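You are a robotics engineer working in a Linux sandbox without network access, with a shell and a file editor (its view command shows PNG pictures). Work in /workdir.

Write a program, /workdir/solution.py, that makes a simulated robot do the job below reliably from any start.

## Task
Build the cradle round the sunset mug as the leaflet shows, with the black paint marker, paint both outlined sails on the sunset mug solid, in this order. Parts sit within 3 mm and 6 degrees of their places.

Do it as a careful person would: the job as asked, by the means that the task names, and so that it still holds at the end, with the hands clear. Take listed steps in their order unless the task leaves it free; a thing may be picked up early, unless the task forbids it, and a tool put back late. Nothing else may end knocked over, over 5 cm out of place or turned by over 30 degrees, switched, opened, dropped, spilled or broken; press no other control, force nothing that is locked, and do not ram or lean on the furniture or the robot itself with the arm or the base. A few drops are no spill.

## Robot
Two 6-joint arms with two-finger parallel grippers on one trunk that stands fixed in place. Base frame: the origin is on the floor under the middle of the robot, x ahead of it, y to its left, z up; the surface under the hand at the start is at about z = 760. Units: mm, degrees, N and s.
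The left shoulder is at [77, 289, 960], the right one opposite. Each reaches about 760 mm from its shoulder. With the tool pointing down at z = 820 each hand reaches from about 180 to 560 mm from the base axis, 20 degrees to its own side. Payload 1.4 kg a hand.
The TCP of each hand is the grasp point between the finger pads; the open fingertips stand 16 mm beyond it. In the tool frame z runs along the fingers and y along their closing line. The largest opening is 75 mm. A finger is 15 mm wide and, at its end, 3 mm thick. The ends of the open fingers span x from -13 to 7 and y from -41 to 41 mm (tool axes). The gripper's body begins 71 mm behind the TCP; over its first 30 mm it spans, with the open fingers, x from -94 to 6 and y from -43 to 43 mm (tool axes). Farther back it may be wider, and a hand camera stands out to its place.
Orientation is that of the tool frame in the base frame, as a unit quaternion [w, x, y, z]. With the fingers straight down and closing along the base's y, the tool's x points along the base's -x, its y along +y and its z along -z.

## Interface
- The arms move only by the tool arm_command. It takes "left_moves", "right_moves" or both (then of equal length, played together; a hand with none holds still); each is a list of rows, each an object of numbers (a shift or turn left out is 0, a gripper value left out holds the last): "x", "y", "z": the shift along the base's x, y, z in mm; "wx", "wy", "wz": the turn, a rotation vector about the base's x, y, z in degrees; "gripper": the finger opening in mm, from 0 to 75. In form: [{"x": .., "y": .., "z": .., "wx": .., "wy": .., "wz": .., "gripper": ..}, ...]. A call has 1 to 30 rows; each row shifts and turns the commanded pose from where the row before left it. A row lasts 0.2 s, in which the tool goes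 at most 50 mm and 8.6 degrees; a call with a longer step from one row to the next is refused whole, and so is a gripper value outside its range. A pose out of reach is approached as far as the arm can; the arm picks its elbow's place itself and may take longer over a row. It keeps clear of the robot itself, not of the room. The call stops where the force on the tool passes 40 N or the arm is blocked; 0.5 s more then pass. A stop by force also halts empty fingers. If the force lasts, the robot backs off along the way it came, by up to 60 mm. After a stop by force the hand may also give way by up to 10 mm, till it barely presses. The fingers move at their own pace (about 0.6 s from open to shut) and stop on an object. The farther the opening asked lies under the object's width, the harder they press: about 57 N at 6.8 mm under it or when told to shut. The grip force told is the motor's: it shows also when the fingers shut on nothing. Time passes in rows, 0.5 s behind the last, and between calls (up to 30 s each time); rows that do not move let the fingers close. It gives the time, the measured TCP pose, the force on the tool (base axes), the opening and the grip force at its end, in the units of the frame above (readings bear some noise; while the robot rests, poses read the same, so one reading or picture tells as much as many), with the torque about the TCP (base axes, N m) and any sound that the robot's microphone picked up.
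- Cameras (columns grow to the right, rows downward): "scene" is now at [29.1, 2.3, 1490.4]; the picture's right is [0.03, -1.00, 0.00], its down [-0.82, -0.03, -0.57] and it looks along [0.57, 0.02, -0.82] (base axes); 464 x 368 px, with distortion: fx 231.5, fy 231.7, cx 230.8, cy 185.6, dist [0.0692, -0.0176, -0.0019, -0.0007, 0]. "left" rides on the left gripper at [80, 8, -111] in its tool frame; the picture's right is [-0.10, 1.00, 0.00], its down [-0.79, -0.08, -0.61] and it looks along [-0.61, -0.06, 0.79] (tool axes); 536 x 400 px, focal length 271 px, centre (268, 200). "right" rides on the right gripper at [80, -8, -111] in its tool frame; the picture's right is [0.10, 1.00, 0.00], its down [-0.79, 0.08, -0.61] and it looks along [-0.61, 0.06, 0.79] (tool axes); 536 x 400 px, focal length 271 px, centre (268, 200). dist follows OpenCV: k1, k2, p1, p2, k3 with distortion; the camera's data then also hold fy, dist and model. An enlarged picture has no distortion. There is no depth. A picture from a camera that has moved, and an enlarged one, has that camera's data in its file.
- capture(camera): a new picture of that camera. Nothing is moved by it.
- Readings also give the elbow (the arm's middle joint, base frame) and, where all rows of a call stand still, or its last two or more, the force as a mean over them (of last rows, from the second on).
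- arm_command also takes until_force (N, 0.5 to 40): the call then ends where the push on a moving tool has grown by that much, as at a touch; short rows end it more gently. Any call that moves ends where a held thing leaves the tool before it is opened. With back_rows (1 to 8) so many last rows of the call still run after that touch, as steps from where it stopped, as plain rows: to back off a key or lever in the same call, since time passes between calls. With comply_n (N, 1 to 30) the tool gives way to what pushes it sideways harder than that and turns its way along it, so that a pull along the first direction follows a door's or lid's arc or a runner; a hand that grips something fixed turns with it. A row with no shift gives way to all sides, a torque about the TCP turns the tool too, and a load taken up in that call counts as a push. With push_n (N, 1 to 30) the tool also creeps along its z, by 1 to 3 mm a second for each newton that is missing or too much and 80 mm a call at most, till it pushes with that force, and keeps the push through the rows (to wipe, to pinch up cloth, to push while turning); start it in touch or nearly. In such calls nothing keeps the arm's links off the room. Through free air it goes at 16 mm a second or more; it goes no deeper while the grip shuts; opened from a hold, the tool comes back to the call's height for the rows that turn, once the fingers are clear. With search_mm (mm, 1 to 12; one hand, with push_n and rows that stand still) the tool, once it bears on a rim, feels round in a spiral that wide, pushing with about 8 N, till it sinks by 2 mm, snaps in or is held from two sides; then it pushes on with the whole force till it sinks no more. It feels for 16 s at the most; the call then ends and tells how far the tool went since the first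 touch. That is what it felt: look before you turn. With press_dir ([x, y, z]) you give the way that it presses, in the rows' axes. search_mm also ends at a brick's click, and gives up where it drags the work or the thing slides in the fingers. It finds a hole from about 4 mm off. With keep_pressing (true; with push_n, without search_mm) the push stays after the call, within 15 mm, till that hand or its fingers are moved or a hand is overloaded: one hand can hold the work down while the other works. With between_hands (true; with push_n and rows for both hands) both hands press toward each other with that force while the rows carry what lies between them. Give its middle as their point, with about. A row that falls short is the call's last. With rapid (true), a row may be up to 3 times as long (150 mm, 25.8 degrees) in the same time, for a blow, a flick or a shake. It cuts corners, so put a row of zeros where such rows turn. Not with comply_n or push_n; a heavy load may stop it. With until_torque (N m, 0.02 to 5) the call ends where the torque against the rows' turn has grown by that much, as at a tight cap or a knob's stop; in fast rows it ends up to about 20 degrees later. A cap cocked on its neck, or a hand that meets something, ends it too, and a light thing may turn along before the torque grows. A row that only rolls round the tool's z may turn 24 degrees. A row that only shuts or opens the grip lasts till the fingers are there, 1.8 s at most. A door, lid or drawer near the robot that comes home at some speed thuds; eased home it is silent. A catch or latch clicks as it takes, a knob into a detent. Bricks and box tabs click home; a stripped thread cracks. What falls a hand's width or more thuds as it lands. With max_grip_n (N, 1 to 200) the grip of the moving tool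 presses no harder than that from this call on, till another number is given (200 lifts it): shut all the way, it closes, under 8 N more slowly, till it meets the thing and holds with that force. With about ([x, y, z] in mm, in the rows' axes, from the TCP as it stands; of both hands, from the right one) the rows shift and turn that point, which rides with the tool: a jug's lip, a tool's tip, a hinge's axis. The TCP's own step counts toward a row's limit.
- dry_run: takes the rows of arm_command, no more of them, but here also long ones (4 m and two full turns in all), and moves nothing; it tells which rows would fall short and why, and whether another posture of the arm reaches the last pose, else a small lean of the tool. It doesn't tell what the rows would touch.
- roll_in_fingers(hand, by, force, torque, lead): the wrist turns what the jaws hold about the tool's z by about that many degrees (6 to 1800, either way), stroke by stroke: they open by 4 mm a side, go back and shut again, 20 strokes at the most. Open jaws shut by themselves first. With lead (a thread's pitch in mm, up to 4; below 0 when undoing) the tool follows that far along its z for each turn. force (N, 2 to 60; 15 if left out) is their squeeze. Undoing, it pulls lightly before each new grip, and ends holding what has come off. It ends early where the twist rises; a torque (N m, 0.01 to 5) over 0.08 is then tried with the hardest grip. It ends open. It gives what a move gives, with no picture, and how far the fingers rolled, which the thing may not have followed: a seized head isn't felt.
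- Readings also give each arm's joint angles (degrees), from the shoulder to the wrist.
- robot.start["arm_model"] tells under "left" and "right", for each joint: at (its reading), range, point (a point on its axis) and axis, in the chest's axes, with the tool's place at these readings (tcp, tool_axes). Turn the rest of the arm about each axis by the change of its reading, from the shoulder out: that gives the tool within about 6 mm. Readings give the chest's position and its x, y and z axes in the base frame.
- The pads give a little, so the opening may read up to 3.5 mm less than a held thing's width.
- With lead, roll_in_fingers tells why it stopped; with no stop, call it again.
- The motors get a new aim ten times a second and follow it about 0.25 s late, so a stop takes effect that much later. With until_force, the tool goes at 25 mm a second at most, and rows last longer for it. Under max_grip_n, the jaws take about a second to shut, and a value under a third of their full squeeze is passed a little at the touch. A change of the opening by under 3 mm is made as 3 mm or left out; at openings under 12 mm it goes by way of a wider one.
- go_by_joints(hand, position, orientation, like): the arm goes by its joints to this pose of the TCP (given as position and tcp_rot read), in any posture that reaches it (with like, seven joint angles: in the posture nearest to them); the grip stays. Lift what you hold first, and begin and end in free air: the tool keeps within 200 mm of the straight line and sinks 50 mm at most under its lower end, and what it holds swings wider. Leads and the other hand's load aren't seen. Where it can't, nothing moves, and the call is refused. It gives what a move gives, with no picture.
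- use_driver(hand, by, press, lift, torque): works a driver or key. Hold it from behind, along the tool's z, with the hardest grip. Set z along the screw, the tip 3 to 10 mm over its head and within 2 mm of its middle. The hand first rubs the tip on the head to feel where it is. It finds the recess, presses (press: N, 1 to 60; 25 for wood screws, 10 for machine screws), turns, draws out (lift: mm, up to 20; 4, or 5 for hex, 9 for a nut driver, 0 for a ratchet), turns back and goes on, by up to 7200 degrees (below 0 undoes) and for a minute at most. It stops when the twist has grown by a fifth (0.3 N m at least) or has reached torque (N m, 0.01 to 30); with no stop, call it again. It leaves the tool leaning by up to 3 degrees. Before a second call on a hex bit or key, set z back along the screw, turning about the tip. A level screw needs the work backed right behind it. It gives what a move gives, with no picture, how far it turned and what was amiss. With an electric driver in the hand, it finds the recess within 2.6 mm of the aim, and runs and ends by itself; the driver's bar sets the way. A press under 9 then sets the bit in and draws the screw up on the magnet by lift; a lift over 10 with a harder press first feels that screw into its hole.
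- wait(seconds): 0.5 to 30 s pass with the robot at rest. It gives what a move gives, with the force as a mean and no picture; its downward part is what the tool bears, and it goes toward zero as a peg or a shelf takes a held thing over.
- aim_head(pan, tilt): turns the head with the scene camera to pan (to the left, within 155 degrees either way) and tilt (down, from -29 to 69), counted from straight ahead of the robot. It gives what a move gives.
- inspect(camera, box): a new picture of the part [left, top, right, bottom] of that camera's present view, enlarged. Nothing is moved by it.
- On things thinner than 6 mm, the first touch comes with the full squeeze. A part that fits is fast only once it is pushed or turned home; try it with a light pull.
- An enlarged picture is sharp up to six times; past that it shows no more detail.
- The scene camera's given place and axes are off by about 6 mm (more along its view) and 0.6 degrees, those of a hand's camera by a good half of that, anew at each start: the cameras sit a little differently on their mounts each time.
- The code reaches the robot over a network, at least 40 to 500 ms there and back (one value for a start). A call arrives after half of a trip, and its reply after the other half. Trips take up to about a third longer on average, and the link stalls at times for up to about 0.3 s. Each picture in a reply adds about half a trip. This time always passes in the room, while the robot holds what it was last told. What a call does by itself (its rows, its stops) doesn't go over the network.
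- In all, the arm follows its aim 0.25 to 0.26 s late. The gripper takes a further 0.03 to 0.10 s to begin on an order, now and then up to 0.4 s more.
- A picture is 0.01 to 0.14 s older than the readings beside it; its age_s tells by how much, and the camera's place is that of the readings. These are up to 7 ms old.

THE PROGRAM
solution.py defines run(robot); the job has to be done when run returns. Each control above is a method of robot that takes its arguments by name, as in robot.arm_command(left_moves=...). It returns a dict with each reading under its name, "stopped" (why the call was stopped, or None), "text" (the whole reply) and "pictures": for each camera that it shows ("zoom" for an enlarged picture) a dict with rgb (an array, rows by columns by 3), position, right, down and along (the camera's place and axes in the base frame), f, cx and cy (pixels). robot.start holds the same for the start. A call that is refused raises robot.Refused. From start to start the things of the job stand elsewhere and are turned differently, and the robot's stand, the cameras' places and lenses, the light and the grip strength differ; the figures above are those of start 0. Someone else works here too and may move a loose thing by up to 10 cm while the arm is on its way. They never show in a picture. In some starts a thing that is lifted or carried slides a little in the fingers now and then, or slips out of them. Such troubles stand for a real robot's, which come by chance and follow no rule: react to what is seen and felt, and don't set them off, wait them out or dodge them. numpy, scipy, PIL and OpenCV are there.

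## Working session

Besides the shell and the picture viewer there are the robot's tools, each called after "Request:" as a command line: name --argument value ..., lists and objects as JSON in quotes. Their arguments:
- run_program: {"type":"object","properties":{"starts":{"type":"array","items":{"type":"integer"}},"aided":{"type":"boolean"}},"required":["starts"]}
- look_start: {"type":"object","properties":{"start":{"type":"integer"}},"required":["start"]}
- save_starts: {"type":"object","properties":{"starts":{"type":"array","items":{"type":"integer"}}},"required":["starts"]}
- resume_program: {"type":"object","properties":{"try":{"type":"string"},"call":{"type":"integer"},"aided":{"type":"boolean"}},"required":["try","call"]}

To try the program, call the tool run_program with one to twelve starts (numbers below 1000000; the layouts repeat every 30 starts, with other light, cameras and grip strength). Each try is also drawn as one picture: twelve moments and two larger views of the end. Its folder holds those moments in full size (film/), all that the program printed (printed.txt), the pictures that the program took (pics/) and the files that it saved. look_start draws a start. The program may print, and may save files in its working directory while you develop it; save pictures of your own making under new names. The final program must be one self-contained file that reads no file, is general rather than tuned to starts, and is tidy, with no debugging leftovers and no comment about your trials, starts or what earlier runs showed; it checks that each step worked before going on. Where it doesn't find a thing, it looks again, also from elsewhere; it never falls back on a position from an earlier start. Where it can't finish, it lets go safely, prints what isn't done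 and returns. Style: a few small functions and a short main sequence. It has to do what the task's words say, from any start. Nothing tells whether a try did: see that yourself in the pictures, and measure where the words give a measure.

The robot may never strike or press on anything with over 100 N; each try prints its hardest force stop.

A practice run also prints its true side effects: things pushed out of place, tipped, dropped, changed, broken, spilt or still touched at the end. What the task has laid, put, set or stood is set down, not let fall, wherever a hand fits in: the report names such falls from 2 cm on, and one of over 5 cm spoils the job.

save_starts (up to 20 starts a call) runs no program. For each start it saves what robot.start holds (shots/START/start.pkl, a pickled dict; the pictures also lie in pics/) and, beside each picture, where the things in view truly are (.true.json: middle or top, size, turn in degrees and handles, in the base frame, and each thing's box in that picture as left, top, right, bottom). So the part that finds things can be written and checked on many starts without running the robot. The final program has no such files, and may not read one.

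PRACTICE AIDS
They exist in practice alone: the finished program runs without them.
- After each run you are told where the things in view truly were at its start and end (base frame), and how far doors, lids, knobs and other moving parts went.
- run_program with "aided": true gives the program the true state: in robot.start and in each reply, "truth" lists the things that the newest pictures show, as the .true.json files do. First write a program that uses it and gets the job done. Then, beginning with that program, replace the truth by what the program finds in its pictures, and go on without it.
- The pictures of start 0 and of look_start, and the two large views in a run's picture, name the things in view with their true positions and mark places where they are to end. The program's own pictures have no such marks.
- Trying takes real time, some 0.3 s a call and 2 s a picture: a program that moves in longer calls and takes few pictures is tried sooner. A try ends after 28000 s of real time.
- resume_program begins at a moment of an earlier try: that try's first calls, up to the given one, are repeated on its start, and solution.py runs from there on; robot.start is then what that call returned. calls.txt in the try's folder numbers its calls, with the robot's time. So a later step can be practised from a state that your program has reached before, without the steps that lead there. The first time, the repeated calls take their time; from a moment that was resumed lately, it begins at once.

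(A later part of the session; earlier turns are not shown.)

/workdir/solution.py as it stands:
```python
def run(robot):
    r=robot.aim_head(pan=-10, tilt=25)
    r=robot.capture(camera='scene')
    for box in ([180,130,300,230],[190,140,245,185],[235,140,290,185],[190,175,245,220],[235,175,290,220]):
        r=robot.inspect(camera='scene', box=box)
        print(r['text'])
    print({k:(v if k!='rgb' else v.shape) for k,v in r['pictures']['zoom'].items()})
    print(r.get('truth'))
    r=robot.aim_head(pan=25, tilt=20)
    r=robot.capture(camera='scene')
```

View /workdir/pics/leaf.png

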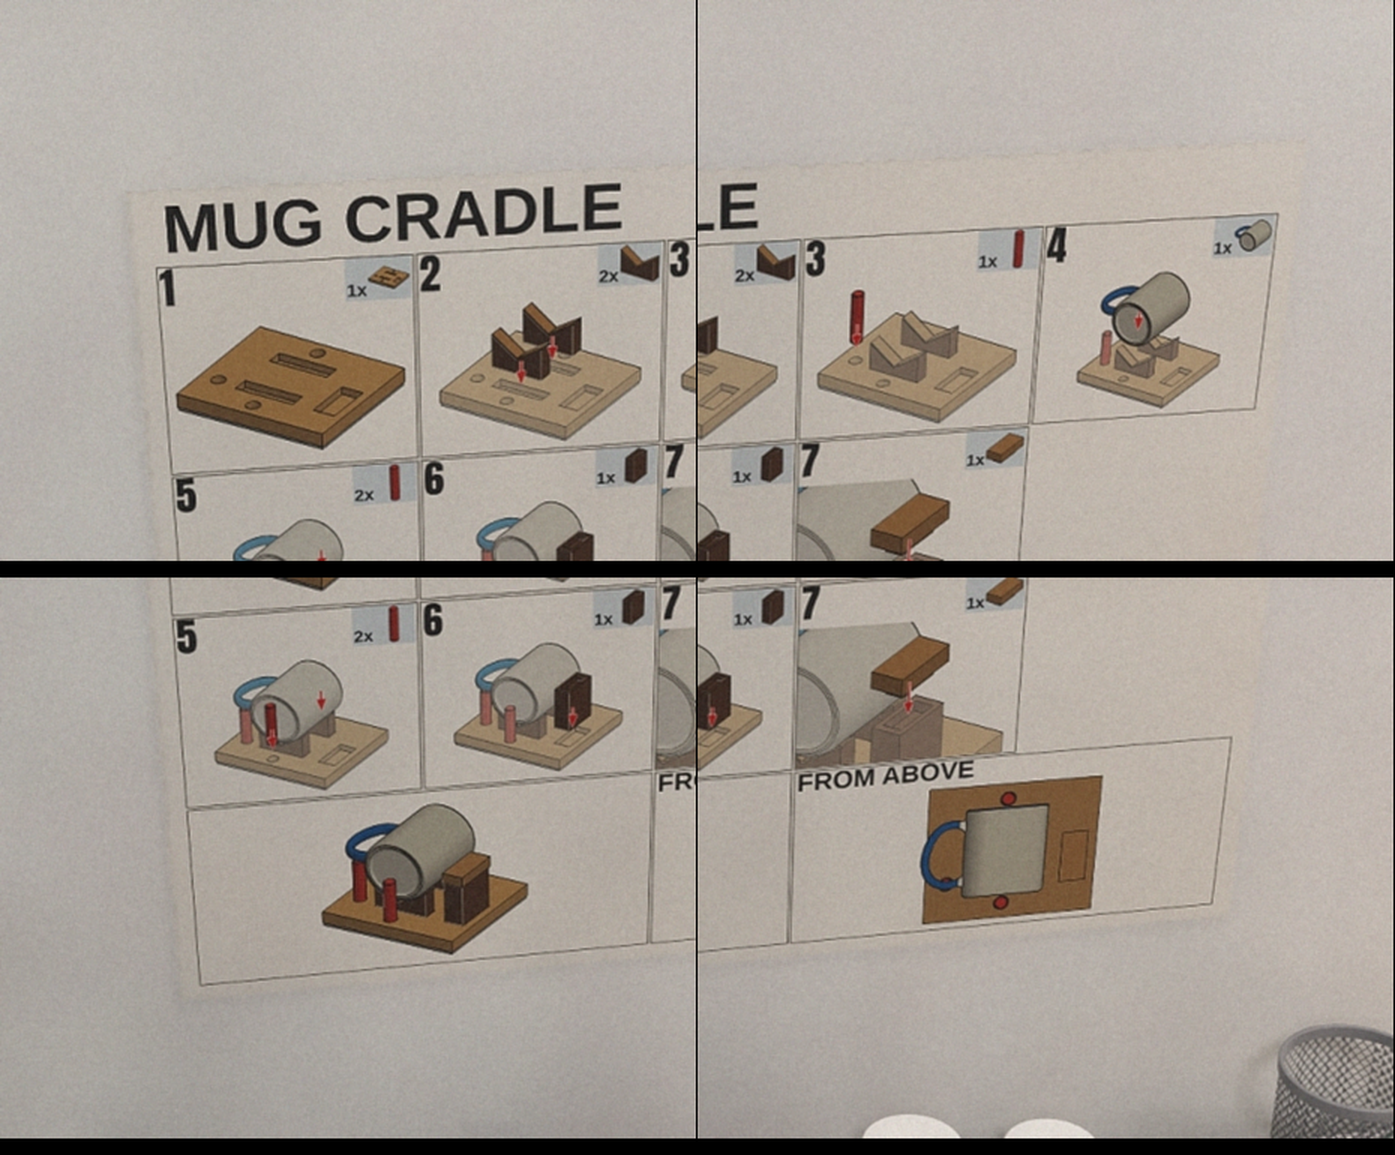

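```bash
mkdir -p /workdir/dev; cd /workdir
python3 - <<'EOF'
import pickle, numpy as np
from scipy.spatial.transform import Rotation as R
np.set_printoptions(precision=2,suppress=True)
for s in (0,1,5):
  d=pickle.load(open(f'/workdir/shots/{s}/start.pkl','rb'))
  for h in ('left','right'):
    m=d['arm_model'][h]
    q0=np.array(m['at']); P=np.array(m['point']); A=np.array(m['axis']); t=np.array(m['tcp']); T=np.array(m['tool_axes'])
    q=np.array([0,0,0,90,0,90,0.])
    P=P.copy();A=A.copy()
    for i in range(7):
        if i==2: continue
        r=R.from_rotvec(A[i]/np.linalg.norm(A[i])*np.radians(q[i]-q0[i]))
        P[i+1:]=r.apply(P[i+1:]-P[i])+P[i]; A[i+1:]=r.apply(A[i+1:]); t=r.apply(t-P[i])+P[i]; T=r.apply(T)
    print(s,h,P.tolist() and np.round(P,1).tolist(),np.round(A,2).tolist(),t,np.round(T,3).tolist())
  print(d['chest position'],d['head pan, tilt'])
for s in range(30):
  d=pickle.load(open(f'/workdir/shots/{s}/start.pkl','rb'))
  p=d['pictures']
  print(s,d['left_position'],d['right_position'],d['chest position'],p['scene']['f'],p['scene']['rgb'].shape,p['left']['f'],p['right']['f'],p['left'].get('dist'),p['scene'].get('model'))
EOF
```

```text
0 left [[60.0, 300.0, -40.9], [80.0, 300.0, 0.0], [80.0, 300.0, 0.0], [80.0, 300.0, 264.0], [325.1, 300.0, 324.0], [399.1, 300.0, 363.4], [434.4, 300.0, 324.0]] [[0.0, 0.0, -1.0], [-0.0, 1.0, 0.0], [0.0, 0.0, 0.0], [-0.0, 1.0, -0.0], [-0.0, 1.0, -0.0], [0.0, 0.0, 1.0], [-1.0, -0.0, 0.0]] [565.35 300.08 279.89] [[-0.0, 0.0, -1.0], [-0.0, 1.0, 0.0], [1.0, 0.0, -0.0]]
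0 right [[60.0, -300.0, -40.9], [80.0, -299.9, -0.0], [80.0, -299.9, -0.0], [80.0, -299.9, 264.0], [325.0, -299.9, 324.0], [399.0, -300.0, 363.5], [434.3, -300.0, 324.1]] [[0.0, 0.0, 1.0], [-0.0, 1.0, 0.0], [0.0, 0.0, 0.0], [-0.0, 1.0, -0.0], [-0.0, 1.0, -0.0], [-0.0, -0.0, -1.0], [1.0, -0.0, 0.0]] [ 565.37 -299.96  280.09] [[0.0, -0.0, -1.0], [0.0, 1.0, -0.0], [1.0, -0.0, 0.0]]
[-0.1, 0.1, 959.8] [1.8, 55.3]
1 left [[60.0, 300.0, -40.9], [80.0, 300.0, -0.0], [80.0, 300.0, -0.0], [80.1, 299.9, 264.0], [325.0, 299.9, 324.0], [399.1, 300.0, 363.4], [434.3, 300.0, 323.9]] [[0.0, 0.0, -1.0], [-0.0, 1.0, 0.0], [0.0, 0.0, 0.0], [-0.0, 1.0, -0.0], [-0.0, 1.0, -0.0], [0.0, 0.0, 1.0], [-1.0, -0.0, 0.0]] [565.28 300.08 279.93] [[-0.0, -0.0, -1.0], [-0.0, 1.0, 0.0], [1.0, 0.0, -0.0]]
1 right [[60.0, -300.0, -40.9], [80.0, -300.0, 0.0], [80.0, -300.0, 0.0], [80.1, -300.0, 264.0], [325.0, -299.9, 324.0], [399.0, -300.0, 363.4], [434.3, -300.0, 323.9]] [[0.0, 0.0, 1.0], [-0.0, 1.0, 0.0], [0.0, 0.0, 0.0], [-0.0, 1.0, -0.0], [-0.0, 1.0, -0.0], [0.0, 0.0, -1.0], [1.0, -0.0, 0.0]] [ 565.36 -300.01  279.98] [[0.0, 0.0, -1.0], [0.0, 1.0, 0.0], [1.0, -0.0, 0.0]]
[-0.0, -0.0, 960.0] [-6.7, 46.8]
5 left [[60.0, 300.0, -40.9], [80.0, 300.0, 0.0], [80.0, 300.0, 0.0], [80.0, 300.0, 264.0], [325.0, 300.0, 324.0], [399.0, 300.0, 363.5], [434.3, 300.0, 324.0]] [[0.0, 0.0, -1.0], [0.0, 1.0, 0.0], [0.0, 0.0, 0.0], [0.0, 1.0, 0.0], [0.0, 1.0, 0.0], [0.0, 0.0, 1.0], [-1.0, 0.0, 0.0]] [565.35 299.92 279.96] [[-0.0, -0.0, -1.0], [0.0, 1.0, -0.0], [1.0, -0.0, -0.0]]
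5 right [[60.0, -300.0, -40.9], [80.0, -300.0, 0.0], [80.0, -300.0, 0.0], [80.0, -300.0, 264.0], [324.9, -300.0, 324.1], [399.0, -300.0, 363.6], [434.2, -300.0, 324.1]] [[0.0, 0.0, 1.0], [-0.0, 1.0, 0.0], [0.0, 0.0, 0.0], [-0.0, 1.0, -0.0], [-0.0, 1.0, -0.0], [0.0, 0.0, -1.0], [1.0, 0.0, 0.0]] [ 565.3  -299.94  280.1 ] [[-0.0, 0.0, -1.0], [-0.0, 1.0, 0.0], [1.0, 0.0, 0.0]]
[-0.1, 0.1, 960.1] [11.8, 53.8]
0 [316.1, 102.0, 983.0] [302.1, -138.5, 982.0] [-0.1, 0.1, 959.8] 231.5 (368, 464, 3) 270.6 270.6 None radial
1 [277.8, 443.1, 980.4] [331.8, -212.0, 981.8] [-0.0, -0.0, 960.0] 178.4 (368, 464, 3) 270.6 270.6 None radial
2 [263.8, 465.9, 980.4] [301.7, -139.5, 982.5] [-0.2, -0.1, 959.8] 180.4 (368, 464, 3) 270.6 270.6 None radial
3 [337.8, 205.2, 982.0] [265.0, -68.4, 981.6] [0.1, 0.0, 960.1] 168.2 (368, 464, 3) 270.6 270.6 None radial
4 [299.9, 144.2, 982.4] [309.9, -120.7, 1003.3] [0.0, -0.0, 960.1] 176.7 (368, 464, 3) 270.6 270.6 None radial
5 [228.1, 493.5, 1031.6] [265.7, -63.8, 981.7] [-0.1, 0.1, 960.1] 169.1 (368, 464, 3) 270.6 270.6 None radial
6 [274.4, 443.5, 978.5] [292.5, -161.4, 981.8] [0.0, 0.0, 960.0] 190.8 (368, 464, 3) 270.6 270.6 None radial
7 [287.5, 172.2, 1010.9] [266.5, -76.9, 1021.6] [0.0, 0.1, 960.0] 217.1 (368, 464, 3) 270.6 270.6 None radial
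8 [264.8, 460.7, 981.9] [289.8, -163.9, 981.8] [-0.0, 0.2, 960.2] 167.5 (368, 464, 3) 270.6 270.6 None radial
9 [259.8, 466.0, 1025.1] [305.7, -135.6, 1005.6] [0.0, 0.1, 960.0] 201.6 (368, 464, 3) 270.6 270.6 None radial
10 [335.6, 205.7, 981.3] [267.5, -48.5, 982.8] [0.0, 0.1, 960.0] 179.8 (368, 464, 3) 270.6 270.6 None radial
11 [266.4, 463.4, 979.6] [301.4, -138.5, 982.0] [0.0, -0.1, 959.9] 193.3 (368, 464, 3) 270.6 270.6 None radial
12 [300.2, 144.8, 982.3] [313.2, -117.2, 981.9] [0.1, -0.1, 960.0] 170.3 (368, 464, 3) 270.6 270.6 None radial
13 [260.9, 463.2, 980.9] [260.5, -83.8, 1009.3] [0.1, -0.1, 960.0] 191.8 (368, 464, 3) 270.6 270.6 None radial
14 [229.6, 497.6, 981.0] [270.0, -33.8, 982.9] [-0.1, -0.0, 960.1] 194.6 (368, 464, 3) 270.6 270.6 None radial
15 [261.5, 462.1, 982.5] [309.5, -114.4, 982.5] [-0.1, 0.1, 960.0] 223.1 (368, 464, 3) 270.6 270.6 None radial
16 [262.5, 462.0, 982.2] [300.0, -139.6, 981.9] [-0.0, 0.2, 960.0] 230.5 (368, 464, 3) 270.6 270.6 None radial
17 [315.0, 109.9, 983.1] [292.8, -159.6, 981.9] [-0.1, -0.1, 960.1] 221.7 (368, 464, 3) 270.6 270.6 None radial
18 [271.1, 456.8, 980.7] [296.8, -147.4, 1007.1] [-0.1, 0.0, 959.8] 173.6 (368, 464, 3) 270.6 270.6 None radial
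19 [264.6, 459.1, 1005.3] [298.7, -147.7, 982.4] [-0.1, 0.1, 960.0] 230.2 (368, 464, 3) 270.6 270.6 None radial
20 [292.5, 419.3, 978.5] [334.6, -207.4, 982.1] [0.1, 0.0, 960.1] 179.0 (368, 464, 3) 270.6 270.6 None radial
21 [269.7, 458.8, 981.5] [287.8, -167.0, 1025.2] [-0.0, 0.0, 960.1] 179.9 (368, 464, 3) 270.6 270.6 None radial
22 [296.8, 149.1, 982.5] [298.6, -145.4, 982.0] [0.0, -0.1, 959.8] 213.4 (368, 464, 3) 270.6 270.6 None radial
23 [302.6, 136.1, 1011.4] [257.3, -87.0, 1006.7] [-0.0, 0.0, 960.0] 179.6 (368, 464, 3) 270.6 270.6 None radial
24 [266.8, 456.7, 1017.3] [306.2, -129.7, 982.1] [-0.0, 0.1, 960.1] 167.5 (368, 464, 3) 270.6 270.6 None radial
25 [290.0, 416.6, 980.6] [275.4, -188.1, 1028.0] [-0.0, 0.0, 960.0] 221.0 (368, 464, 3) 270.6 270.6 None radial
26 [281.3, 436.0, 979.4] [288.6, -167.2, 1021.0] [0.0, 0.0, 960.1] 204.5 (368, 464, 3) 270.6 270.6 None radial
27 [259.8, 469.7, 979.7] [262.5, -77.5, 982.2] [0.1, 0.2, 960.0] 205.5 (368, 464, 3) 270.6 270.6 None radial
28 [268.6, 461.0, 981.0] [296.4, -150.6, 982.0] [0.2, 0.3, 960.1] 167.8 (368, 464, 3) 270.6 270.6 None radial
29 [261.5, 469.8, 980.5] [307.4, -126.7, 982.4] [0.0, 0.1, 959.9] 180.9 (368, 464, 3) 270.6 270.6 None radial
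```

```bash
cd /workdir; cat > dev/kin.py <<'EOF'
import numpy as np, cv2, time, pickle
from scipy.spatial.transform import Rotation as Rot
np.set_printoptions(precision=2,suppress=True,linewidth=200)
SIDE={'left':1,'right':-1}
def rot(axis,deg): return Rot.from_euler(axis,deg,degrees=True).as_matrix()
def pose(R=np.eye(3),p=(0,0,0)):
    T=np.eye(4);T[:3,:3]=R;T[:3,3]=p;return T
inv=np.linalg.inv
TOOL0=np.array([[0,0,1.],[0,1,0],[-1,0,0]])
def fk(hand,q):
    s=-SIDE[hand]
    T=pose(rot('z',s*q[0]),(60,300*SIDE[hand],960))@pose(rot('y',q[1]),(20,0,0))@pose(rot('y',q[3]-90),(0,0,264))@pose(rot('y',q[4]),(245,0,60))
    return T@pose(rot('z',-s*(q[5]-90)),(74,0,0))@pose(rot('x',s*q[6]))@pose(TOOL0,(166.3,0,-44))
LO=np.array([-148,-88,-1,2,-88,2,-118.]);HI=np.array([173,118,1,175,88,178,118.])
def ik(hand,T):
    s=-SIDE[hand]
    w=T[:3,3]-166.3*T[:3,2]-44*T[:3,0]-(60,300*SIDE[hand],960)
    yaw=np.degrees(np.arctan2(w[1],w[0]))
    pitch,side,roll=Rot.from_matrix(rot('z',-yaw)@T[:3,:3]@TOOL0.T).as_euler('YZX',degrees=True)
    r=np.hypot(w[0],w[1])-20-74*np.cos(np.radians(pitch)); h=w[2]+74*np.sin(np.radians(pitch))
    d=np.hypot(r,h);a,b=264,np.hypot(245,60)
    if d>a+b or d<20: return None
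    sh=np.degrees(np.arctan2(r,h)-np.arccos((a*a+d*d-b*b)/(2*a*d)))
    el=180-np.degrees(np.arccos((a*a+b*b-d*d)/(2*a*b)))+np.degrees(np.arctan2(60,245))
    return np.array([s*yaw,sh,0,el,pitch-sh-el+90,90-s*side,s*roll])
def margin(hand,T):
    q=ik(hand,T)
    if q is None: return -99
    return min(np.delete(np.minimum(q-LO,HI-q),2).min(),q[3]-13.8)
def tool(p,yaw=0,tilt=0,roll=0):
    return pose(rot('z',yaw)@rot('y',-tilt)@rot('z',roll)@np.diag([-1.,1,-1]),p)
def read(r,hand):
    w,x,y,z=r[hand+'_tcp_rot']
    return pose(Rot.from_quat([x,y,z,w]).as_matrix(),r[hand+'_position'])
def rv(R): return Rot.from_matrix(R[:3,:3]).as_rotvec(degrees=True)
def rows(A,B,mm=40,deg=8,**kw):
    d=B[:3,3]-A[:3,3];w=rv(B[:3,:3]@A[:3,:3].T)
    n=int(max(1,np.ceil(np.linalg.norm(d)/mm),np.ceil(np.linalg.norm(w)/deg)))
    return [dict(zip(('x','y','z','wx','wy','wz'),map(float,np.r_[d,w]/n)),**kw)]*n
EOF
cat > dev/t1.py <<'EOF'
from kin import *
d=pickle.load(open('/workdir/shots/5/start.pkl','rb'))
for h in SIDE:
    print(fk(h,d[h+'_joint angles'])[:3,3],d[h+'_position'],ik(h,read(d,h)),d[h+'_joint angles'])
for z in (800,850,900):
  for roll in (0,90,115):
    print(z,roll,[ (t,max([x for x in range(300,900,5) if margin('right',tool((x,-300,z),0,t,roll))>2 and ik('right',tool((x,-300,z),0,t,roll))[3]>30]+[0])) for t in (0,10,20,30,40,50,60)])
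EOF
cd dev; python3 t1.py
```

```text
[ 228.    493.47 1031.58] [228.1, 493.5, 1031.6] [-42.01   3.71   0.    88.98  86.7   90.68 -41.78] [-42.0, 3.7, 0.0, 89.0, 86.7, 90.7, -41.8]
[265.71 -63.56 981.76] [265.7, -63.8, 981.7] [43.59 15.76  0.   86.17 78.07 90.32 43.36] [43.6, 15.8, 0.0, 86.1, 78.1, 90.3, 43.4]
800 0 [(0, 540), (10, 580), (20, 625), (30, 665), (40, 705), (50, 745), (60, 775)]
800 90 [(0, 580), (10, 625), (20, 665), (30, 705), (40, 740), (50, 770), (60, 795)]
800 115 [(0, 600), (10, 640), (20, 685), (30, 720), (40, 755), (50, 785), (60, 800)]
850 0 [(0, 530), (10, 570), (20, 610), (30, 655), (40, 700), (50, 740), (60, 770)]
850 90 [(0, 570), (10, 610), (20, 655), (30, 695), (40, 735), (50, 770), (60, 795)]
850 115 [(0, 590), (10, 630), (20, 675), (30, 715), (40, 750), (50, 780), (60, 805)]
900 0 [(0, 505), (10, 555), (20, 595), (30, 640), (40, 685), (50, 730), (60, 765)]
900 90 [(0, 550), (10, 595), (20, 640), (30, 685), (40, 725), (50, 760), (60, 790)]
900 115 [(0, 570), (10, 615), (20, 660), (30, 705), (40, 745), (50, 775), (60, 805)]
```

```bash
cd /workdir; cat > dev/e1.py <<'EOF'
def run(robot):
    S={'r':robot.start}
    def go(hand,T,**kw):
        A=read(S['r'],hand)
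        r=S['r']=robot.arm_command(**{hand+'_moves':rows(A,T,**kw)})
        B=read(r,hand)
        print(hand,'want',T[:3,3],'err',B[:3,3]-T[:3,3],rv(B@inv(T)),r['stopped'],r[hand+'_wrist_force'],list(r['pictures']),r['clock'])
    go('left',tool((250,480,1000),30,10))
    print(S['r']['text'])
    go('right',tool((250,-480,1000),-30,10))
    robot.aim_head(pan=0,tilt=55)
    robot.capture(camera='scene')
    def zoom(cam,p,half):
        c=S[cam]
        d=np.array(p)-c['position']; z=d@c['along']
        u=c['cx']+c['f']*(d@c['right'])/z; v=c['cy']+c['f']*(d@c['down'])/z
        h=half*c['f']/z
        r=robot.inspect(camera=cam,box=[int(u-h),int(v-h*.77),int(u+h),int(v+h*.77)])
        print(r['text'],r.keys())
    S['scene']=robot.capture(camera='scene')['pictures']['scene']
    zoom('scene',(575,-355,780),140)
    zoom('scene',(590,-165,800),140)
    zoom('scene',(440,0,790),140)
    zoom('scene',(420,200,790),140)
    go('right',tool((560,-355,900),0,15))
    go('right',tool((560,-355,900),0,15))
    S['right']=robot.capture(camera='right')['pictures']['right']
    zoom('right',(575,-355,780),110)
    go('right',tool((560,-185,910),0,20))
    S['right']=robot.capture(camera='right')['pictures']['right']
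    zoom('right',(590,-185,820),70)
    go('right',tool((470,-217,860),0,0))
    S['right']=robot.capture(camera='right')['pictures']['right']
    zoom('right',(454,-217,766),70)
    go('left',tool((380,264,850),0,0))
    S['left']=robot.capture(camera='left')['pictures']['left']
    zoom('left',(368,264,772),45)
    go('left',tool((470,200,870),0,0))
    S['left']=robot.capture(camera='left')['pictures']['left']
    zoom('left',(436,210,780),70)
    go('right',tool((250,-480,1000),-30,10))
    go('left',tool((400,30,900),-30,5))
    S['left']=robot.capture(camera='left')['pictures']['left']
    zoom('left',(393,14,810),60)
    zoom('left',(410,102,800),60)
EOF
cat dev/kin.py dev/e1.py > solution.py
```

```text
(no output)
```

Request:
run_program --starts '[0]'

```text
start 0: the program crashed; ended at 14 s after 13 calls; force stops 0; side effects: none; picture: runs/005_start0/film.png
truly, at the start (base frame, mm): vee block middle [410.0, 102.0, 792.0], turned -88.0 degrees; vee block middle [462.0, 103.0, 792.0], turned -88.0 degrees; stop peg middle [438.0, 25.0, 802.0], turned -88.0 degrees; stop peg middle [439.0, -19.0, 802.0], turned -88.0 degrees; stop peg middle [440.0, -63.0, 802.0], turned -88.0 degrees; hand rest middle [393.0, 14.0, 803.0], turned -161.0 degrees; cork pad middle [368.0, 264.0, 772.0], turned -18.0 degrees; sunset mug middle [590.0, -165.0, 792.0], turned -83.0 degrees; black paint marker middle [454.0, -217.0, 766.0], turned 144.0 degrees; small ware board middle [436.0, 85.0, 770.0], turned -88.0 degrees; wheel head middle [615.0, 150.0, 816.0], turned to -0.0 degrees (shut 0.0, open 360.0); banding wheel middle [615.0, 150.0, 780.0], turned -90.0 degrees; cradle base middle [575.0, -355.0, 771.0], turned -90.0 degrees
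truly, at the end (base frame, mm): vee block middle [410.0, 102.0, 792.0], turned -88.0 degrees; vee block middle [462.0, 103.0, 792.0], turned -88.0 degrees; stop peg middle [438.0, 25.0, 802.0], turned -88.0 degrees; stop peg middle [439.0, -19.0, 802.0], turned -88.0 degrees; stop peg middle [440.0, -63.0, 802.0], turned -88.0 degrees; hand rest middle [393.0, 14.0, 803.0], turned -161.0 degrees; cork pad middle [368.0, 264.0, 772.0], turned -18.0 degrees; sunset mug middle [590.0, -165.0, 792.0], turned -83.0 degrees; black paint marker middle [454.0, -217.0, 766.0], turned 144.0 degrees; cradle base middle [575.0, -355.0, 771.0], turned -90.0 degrees; cap of the grey marker middle [670.0, -507.0, 770.0], turned -50.0 degrees; grey paint marker middle [711.0, -472.0, 770.0], turned -50.0 degrees; white paint marker middle [713.0, -492.0, 770.0], turned 130.0 degrees; marker tray middle [715.0, -486.0, 767.0], turned -140.0 degrees; cap of the white marker middle [754.0, -457.0, 770.0], turned 130.0 degrees; cap of the peach marker middle [693.0, -533.0, 770.0], turned -50.0 degrees
truly, parts that move: wheel head turns from 0 (shut) to 360 (open) degrees: -0 at the start, -0 to -0 on the way, -0 at the end; hair dryer switch slides from 0 (shut) to 16 (open) mm: -0 at the start, -0 to -0 on the way, -0 at the end
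left want [ 250.  480. 1000.] err [-4.5 -3.8 -1.4] [-0.1   0.46  0.37] None [-4.3, -5.5, -6.3] [] 2.7
clock: 2.7
left_position: [245.5, 476.2, 998.6]
left_tcp_rot: [0.08, -0.261, 0.962, 0.023]
left_wrist_force: [-4.3, -5.5, -6.3]
left_wrist_torque: [0.08, 0.01, 0.08]
left_gripper_width: 75.0
left_grip_force: 0.0
left_joint angles: [-42.6, -2.7, 0.0, 102.1, 71.3, 88.1, -12.2]
left_elbow: [65.8, 304.9, 1224.0]
right_position: [302.2, -138.4, 982.0]
right_tcp_rot: [-0.002, -0.003, 1.0, 0.003]
right_wrist_force: [-0.3, -0.9, -0.6]
right_wrist_torque: [0.0, -0.01, 0.01]
right_gripper_width: 75.0
right_grip_force: 0.0
right_joint angles: [29.2, 12.3, 0.0, 90.4, 77.2, 89.5, 29.0]
right_elbow: [127.2, -263.1, 1218.0]
left joints allow a turn about the tool's z of: [110.0, -140.0]
chest position: [-0.1, 0.1, 959.8]
chest axes: [[1.0, 0.0, 0.0], [0.0, 1.0, 0.0], [0.0, 0.0, 1.0]]
head pan, tilt: [1.8, 55.3]
right want [ 250. -480. 1000.] err [-4.4  1.9 -3.5] [ 0.14  0.56 -0.51] None [-4.7, 4.6, -3.8] [] 5.3
6.53 times; it has an f, cx and cy of its own dict_keys(['stopped', 'text', '6.53 times; it has an f, cx and cy of its own', 'pictures'])
6.41 times; it has an f, cx and cy of its own dict_keys(['stopped', 'text', '6.41 times; it has an f, cx and cy of its own', 'pictures'])
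5.81 times; it has an f, cx and cy of its own dict_keys(['stopped', 'text', '5.81 times; it has an f, cx and cy of its own', 'pictures'])
5.82 times; it has an f, cx and cy of its own dict_keys(['stopped', 'text', '5.82 times; it has an f, cx and cy of its own', 'pictures'])
right want [ 560. -355.  900.] err [ 4.3 -5.1  6.7] [ 0.14 -0.98 -0.21] None [2.7, 0.1, 0.0] [] 11.8
right want [ 560. -355.  900.] err [ 0.3  0.3 -5.3] [0.3  0.41 0.39] None [-5.1, 0.3, -0.8] [] 12.9
Traceback (most recent call last):
  File "solution.py", line 67, in run
    zoom('right',(575,-355,780),110)
    ~~~~^^^^^^^^^^^^^^^^^^^^^^^^^^^^
  File "solution.py", line 57, in zoom
    r=robot.inspect(camera=cam,box=[int(u-h),int(v-h*.77),int(u+h),int(v+h*.77)])
Refused: -9 is not a number from 0 to 400
```

```bash
cd /workdir; cat > dev/mont.py <<'EOF'
import sys
from PIL import Image, ImageDraw
def mont(files,out,cols=2,scale=1.0):
    ims=[Image.open(f).convert('RGB') for f in files]
    w=max(i.width for i in ims);h=max(i.height for i in ims)
    W=Image.new('RGB',(w*cols,h*((len(ims)+cols-1)//cols)))
    for i,im in enumerate(ims):
        W.paste(im,((i%cols)*w,(i//cols)*h))
    W=W.resize((int(W.width*scale),int(W.height*scale)),Image.LANCZOS)
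    d=ImageDraw.Draw(W)
    for i,f in enumerate(files): d.text((int((i%cols)*w*scale)+2,int((i//cols)*h*scale)+2),f.split('/')[-1][:-4],fill=(0,255,0))
    W.save(out)
if __name__=='__main__':
    mont(sys.argv[3:],'/workdir/pics/m.png',int(sys.argv[1]),float(sys.argv[2]))
EOF
ls runs/005_start0/pics/*.png; python3 dev/mont.py 3 1 runs/005_start0/pics/00[5-9]*.png runs/005_start0/pics/012*.png
```

```text
runs/005_start0/pics/000_left.png
runs/005_start0/pics/000_right.png
runs/005_start0/pics/000_scene.png
runs/005_start0/pics/005_scene.png
runs/005_start0/pics/006_scene.png
runs/005_start0/pics/007_zoom.png
runs/005_start0/pics/008_zoom.png
runs/005_start0/pics/009_zoom.png
runs/005_start0/pics/010_zoom.png
runs/005_start0/pics/014_right.pngTraceback (most recent call last):
  File "/workdir/dev/mont.py", line 14, in <module>
    mont(sys.argv[3:],'/workdir/pics/m.png',int(sys.argv[1]),float(sys.argv[2]))
    ~~~~^^^^^^^^^^^^^^^^^^^^^^^^^^^^^^^^^^^^^^^^^^^^^^^^^^^^^^^^^^^^^^^^^^^^^^^^
  File "/workdir/dev/mont.py", line 4, in mont
    ims=[Image.open(f).convert('RGB') for f in files]
         ~~~~~~~~~~^^^
    fp = builtins.open(filename, "rb")
FileNotFoundError: [Errno 2] No such file or directory: 'runs/005_start0/pics/012*.png'
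```

View /workdir/pics/m.png

```text
The path /workdir/pics/m.png does not exist. Please provide a valid path.
```

```bash
cd /workdir; python3 dev/mont.py 3 1 runs/005_start0/pics/00[6-9]*.png runs/005_start0/pics/01*.png
```

```text
(no output)
```

View /workdir/pics/m.png

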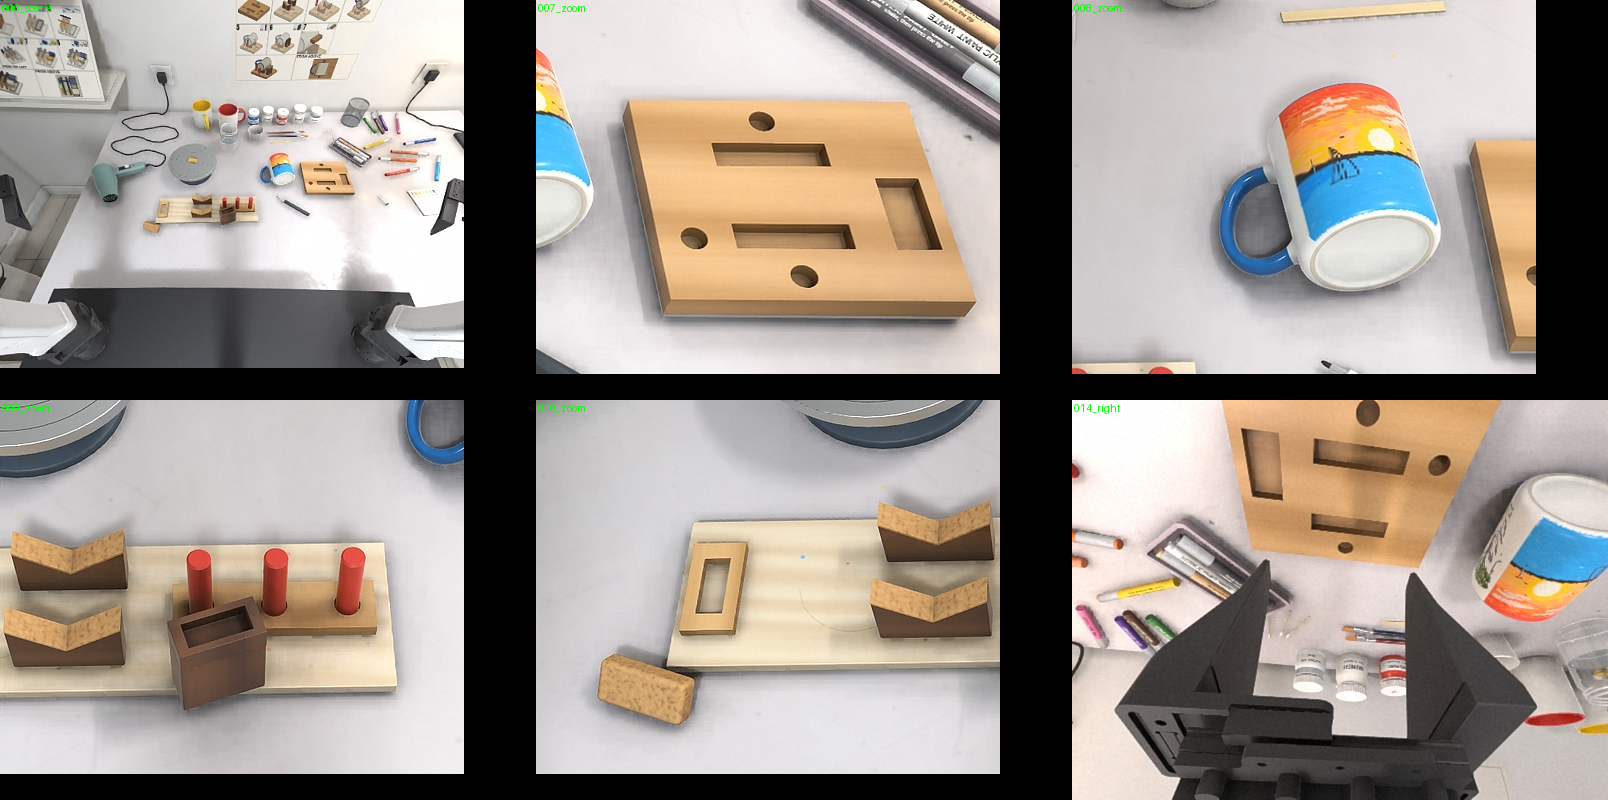

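```bash
cd /workdir; cat > dev/ex.py <<'EOF'
class X:
    def __init__(s,robot): s.robot=robot; s.r=robot.start; s.c={}; s.log=[]
    def go(s,hand,T,**kw):
        A=read(s.r,hand)
        r=s.r=s.robot.arm_command(**{hand+'_moves':rows(A,T,**kw)})
        B=read(r,hand)
        print(hand,'want',T[:3,3],'err',B[:3,3]-T[:3,3],rv(B@inv(T)),r['stopped'],r[hand+'_wrist_force'],r['clock'])
    def cap(s,cam):
        s.c[cam]=s.robot.capture(camera=cam)['pictures'][cam]
        s.log.append((cam,s.c[cam],{k:v for k,v in s.r.items() if k!='pictures'}))
    def zoom(s,cam,p,half):
        c=s.c[cam];H,W=c['rgb'].shape[:2]
        d=np.array(p)-c['position']; z=d@c['along']
        u=c['cx']+c['f']*(d@c['right'])/z; v=c['cy']+c['f']*(d@c['down'])/z
        h=half*c['f']/z
        b=np.clip([u-h,v-h*.77,u+h,v+h*.77],0,[W,H,W,H]).astype(int).tolist()
        try:
            z=s.robot.inspect(camera=cam,box=b)['pictures']['zoom']
            s.log.append((cam,z,{k:v for k,v in s.r.items() if k!='pictures'}))
        except s.robot.Refused as e: print('refused',e)
    def look(s,hand,p,dist,yaw,tilt,half=None,roll=0):
        T=tool((0,0,0),yaw,tilt,roll)
        cam=np.array([80,8*SIDE[hand],-111]); d=np.array([-.3,0,.954])
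        T[:3,3]=np.array(p)-T[:3,:3]@(cam+dist*d)
        print('margin',margin(hand,T),T[:3,3])
        s.go(hand,T); s.cap(hand)
        if half: s.zoom(hand,p,half)
    def save(s): pickle.dump(s.log,open('log.pkl','wb'))
EOF
cat > dev/e1.py <<'EOF'
def run(robot):
    x=X(robot)
    x.look('right',(590,-180,840),170,10,25,40)
    x.zoom('right',(585,-170,840),22)
    x.look('right',(590,-175,800),230,10,25,90)
    x.look('right',(575,-355,780),230,0,20,110)
    x.look('right',(454,-217,766),190,0,0,80)
    x.zoom('right',(500,-180,766),22)
    x.go('right',tool((250,-480,1000),-30,10))
    x.look('left',(368,264,772),180,0,0,45)
    x.look('left',(368,264,772),220,-90,30,45)
    x.look('left',(368,264,772),220,60,30,45)
    x.look('left',(436,238,780),200,0,0,60)
    x.look('left',(410,102,800),200,-20,15,60)
    x.look('left',(393,14,820),200,-30,10,60)
    x.zoom('left',(439,-19,800),60)
    x.go('left',tool((250,480,1000),30,10))
    x.go('right',tool((400,-100,1000),70,80),gripper=20)
    x.cap('scene');x.zoom('scene',(380,-170,1000),140)
    x.cap('right')
    x.go('right',tool((400,-100,1000),70,80,-80),gripper=0)
    x.cap('scene');x.zoom('scene',(380,-170,1000),140)
    x.cap('right');x.zoom('right',(400,-100,1000),25)
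    x.save()
EOF
cat dev/kin.py dev/ex.py dev/e1.py > solution.py
```

```text
(no output)
```

Request:
run_program --starts '[0]'

```text
start 0: the program ran to its end; ended at 49 s after 44 calls; force stops 0; side effects: none; picture: runs/006_start0/film.png
truly, at the start (base frame, mm): vee block middle [410.0, 102.0, 792.0], turned -88.0 degrees; vee block middle [462.0, 103.0, 792.0], turned -88.0 degrees; stop peg middle [438.0, 25.0, 802.0], turned -88.0 degrees; stop peg middle [439.0, -19.0, 802.0], turned -88.0 degrees; stop peg middle [440.0, -63.0, 802.0], turned -88.0 degrees; hand rest middle [393.0, 14.0, 803.0], turned -161.0 degrees; cork pad middle [368.0, 264.0, 772.0], turned -18.0 degrees; sunset mug middle [590.0, -165.0, 792.0], turned -83.0 degrees; black paint marker middle [454.0, -217.0, 766.0], turned 144.0 degrees; small ware board middle [436.0, 85.0, 770.0], turned -88.0 degrees; wheel head middle [615.0, 150.0, 816.0], turned to -0.0 degrees (shut 0.0, open 360.0); banding wheel middle [615.0, 150.0, 780.0], turned -90.0 degrees; cradle base middle [575.0, -355.0, 771.0], turned -90.0 degrees
truly, at the end (base frame, mm): vee block middle [410.0, 102.0, 792.0], turned -88.0 degrees; vee block middle [462.0, 103.0, 792.0], turned -88.0 degrees; stop peg middle [438.0, 25.0, 802.0], turned -88.0 degrees; stop peg middle [439.0, -19.0, 802.0], turned -88.0 degrees; stop peg middle [440.0, -63.0, 802.0], turned -88.0 degrees; hand rest middle [393.0, 14.0, 803.0], turned -161.0 degrees; cork pad middle [368.0, 264.0, 772.0], turned -18.0 degrees; sunset mug middle [590.0, -165.0, 792.0], turned -83.0 degrees; black paint marker middle [454.0, -217.0, 766.0], turned 144.0 degrees; small ware board middle [436.0, 85.0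, 770.0], turned -88.0 degrees; hair dryer middle [553.0, 405.0, 789.0], turned -152.0 degrees; wheel head middle [615.0, 150.0, 816.0], turned to -0.0 degrees (shut 0.0, open 360.0); cradle base middle [575.0, -355.0, 771.0], turned -90.0 degrees; banding wheel middle [615.0, 150.0, 780.0], turned -90.0 degrees; hair dryer switch middle [598.0, 396.0, 805.0], slid to -0.0 (shut 0.0, open 16.0); brush water jar middle [755.0, 15.0, 808.0], turned -90.0 degrees
truly, parts that move: wheel head turns from 0 (shut) to 360 (open) degrees: -0 at the start, -0 to -0 on the way, -0 at the end; nib of the black marker slides from 0 (shut) to 3 (open) mm: -0 at the start, -0 to -0 on the way, -0 at the end; hair dryer switch slides from 0 (shut) to 16 (open) mm: -0 at the start, -0 to -0 on the way, -0 at the end
margin 29.945791985500303 [ 593.19 -171.31  898.64]
right want [ 593.19 -171.31  898.64] err [-4.19  0.11  3.56] [-0.09 -0.15 -0.51] None [-16.9, -3.7, -3.2] 2.3
margin 40.619988565139316 [ 553.3  -173.35  902.91]
right want [ 553.3  -173.35  902.91] err [  4.9   -2.65 -12.31] [-0.43  0.99  0.03] None [13.9, 3.3, 1.2] 4.7
margin 37.90856150369142 [ 548.25 -347.    885.64]
right want [ 548.25 -347.    885.64] err [-2.15  2.5   6.06] [ 0.13 -0.62 -0.09] None [0.6, -0.1, -1.0] 7.4
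margin 23.682212263384116 [ 477.   -209.    836.26]
right want [ 477.   -209.    836.26] err [ 3.   -2.2   6.74] [ 0.46 -0.69  0.8 ] None [-10.4, -1.6, -1.6] 10.1
right want [ 250. -480. 1000.] err [-1.1  2.3 -8.9] [ 0.74  1.35 -0.84] None [-0.9, 1.1, -4.3] 14.3
margin 38.53743207785347 [394.   256.   832.72]
left want [394.   256.   832.72] err [ 2.9  -0.3   4.18] [ 0.   -0.34  0.  ] None [3.3, -1.4, 1.9] 16.3
margin 17.88252893508475 [360.   301.32 864.63]
left want [360.   301.32 864.63] err [-5.3   0.08 -6.23] [1.02 0.51 0.03] None [0.5, -1.5, -1.5] 20.4
margin 37.068215757406264 [356.27 227.68 864.63]
left want [356.27 227.68 864.63] err [0.73 0.12 0.67] [ 0.74  0.3  -0.  ] None [-4.4, 3.9, -0.7] 25.8
margin 24.08732851167285 [456.  230.  859.8]
left want [456.  230.  859.8] err [-0.2 -2.   4.5] [ 0.46 -0.57  0.11] None [-11.5, 1.4, -0.7] 29.2
margin 42.43007674202242 [406.01  94.94 882.26]
left want [406.01  94.94 882.26] err [ 2.49  0.86 -5.66] [-0.15  1.02 -0.49] None [6.0, -2.1, -0.3] 31.7
margin 23.98111408131396 [394.06   4.15 902.06]
left want [394.06   4.15 902.06] err [-2.46  1.65  4.44] [-0.75 -0.85 -0.08] None [-0.9, 2.0, -1.5] 34.1
left want [ 250.  480. 1000.] err [ 2.  -0.7 -3.7] [0.8  0.58 0.59] None [-2.5, -3.1, -3.3] 38.9
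right want [ 400. -100. 1000.] err [-1.3 -3.4  2.6] [ 0.87 -0.2  -0.35] None [-2.0, -1.0, 1.8] 42.8
right want [ 400. -100. 1000.] err [0.4 4.7 4. ] [ 0.26 -1.59 -0.23] None [-2.0, 1.6, 1.5] 46.9
```

```bash
cd /workdir; ls runs/006_start0; python3 dev/mont.py 4 0.9 runs/006_start0/pics/*zoom.png
```

```text
calls.txt
film
film.png
log.pkl
pics
printed.txt
solution.py
```

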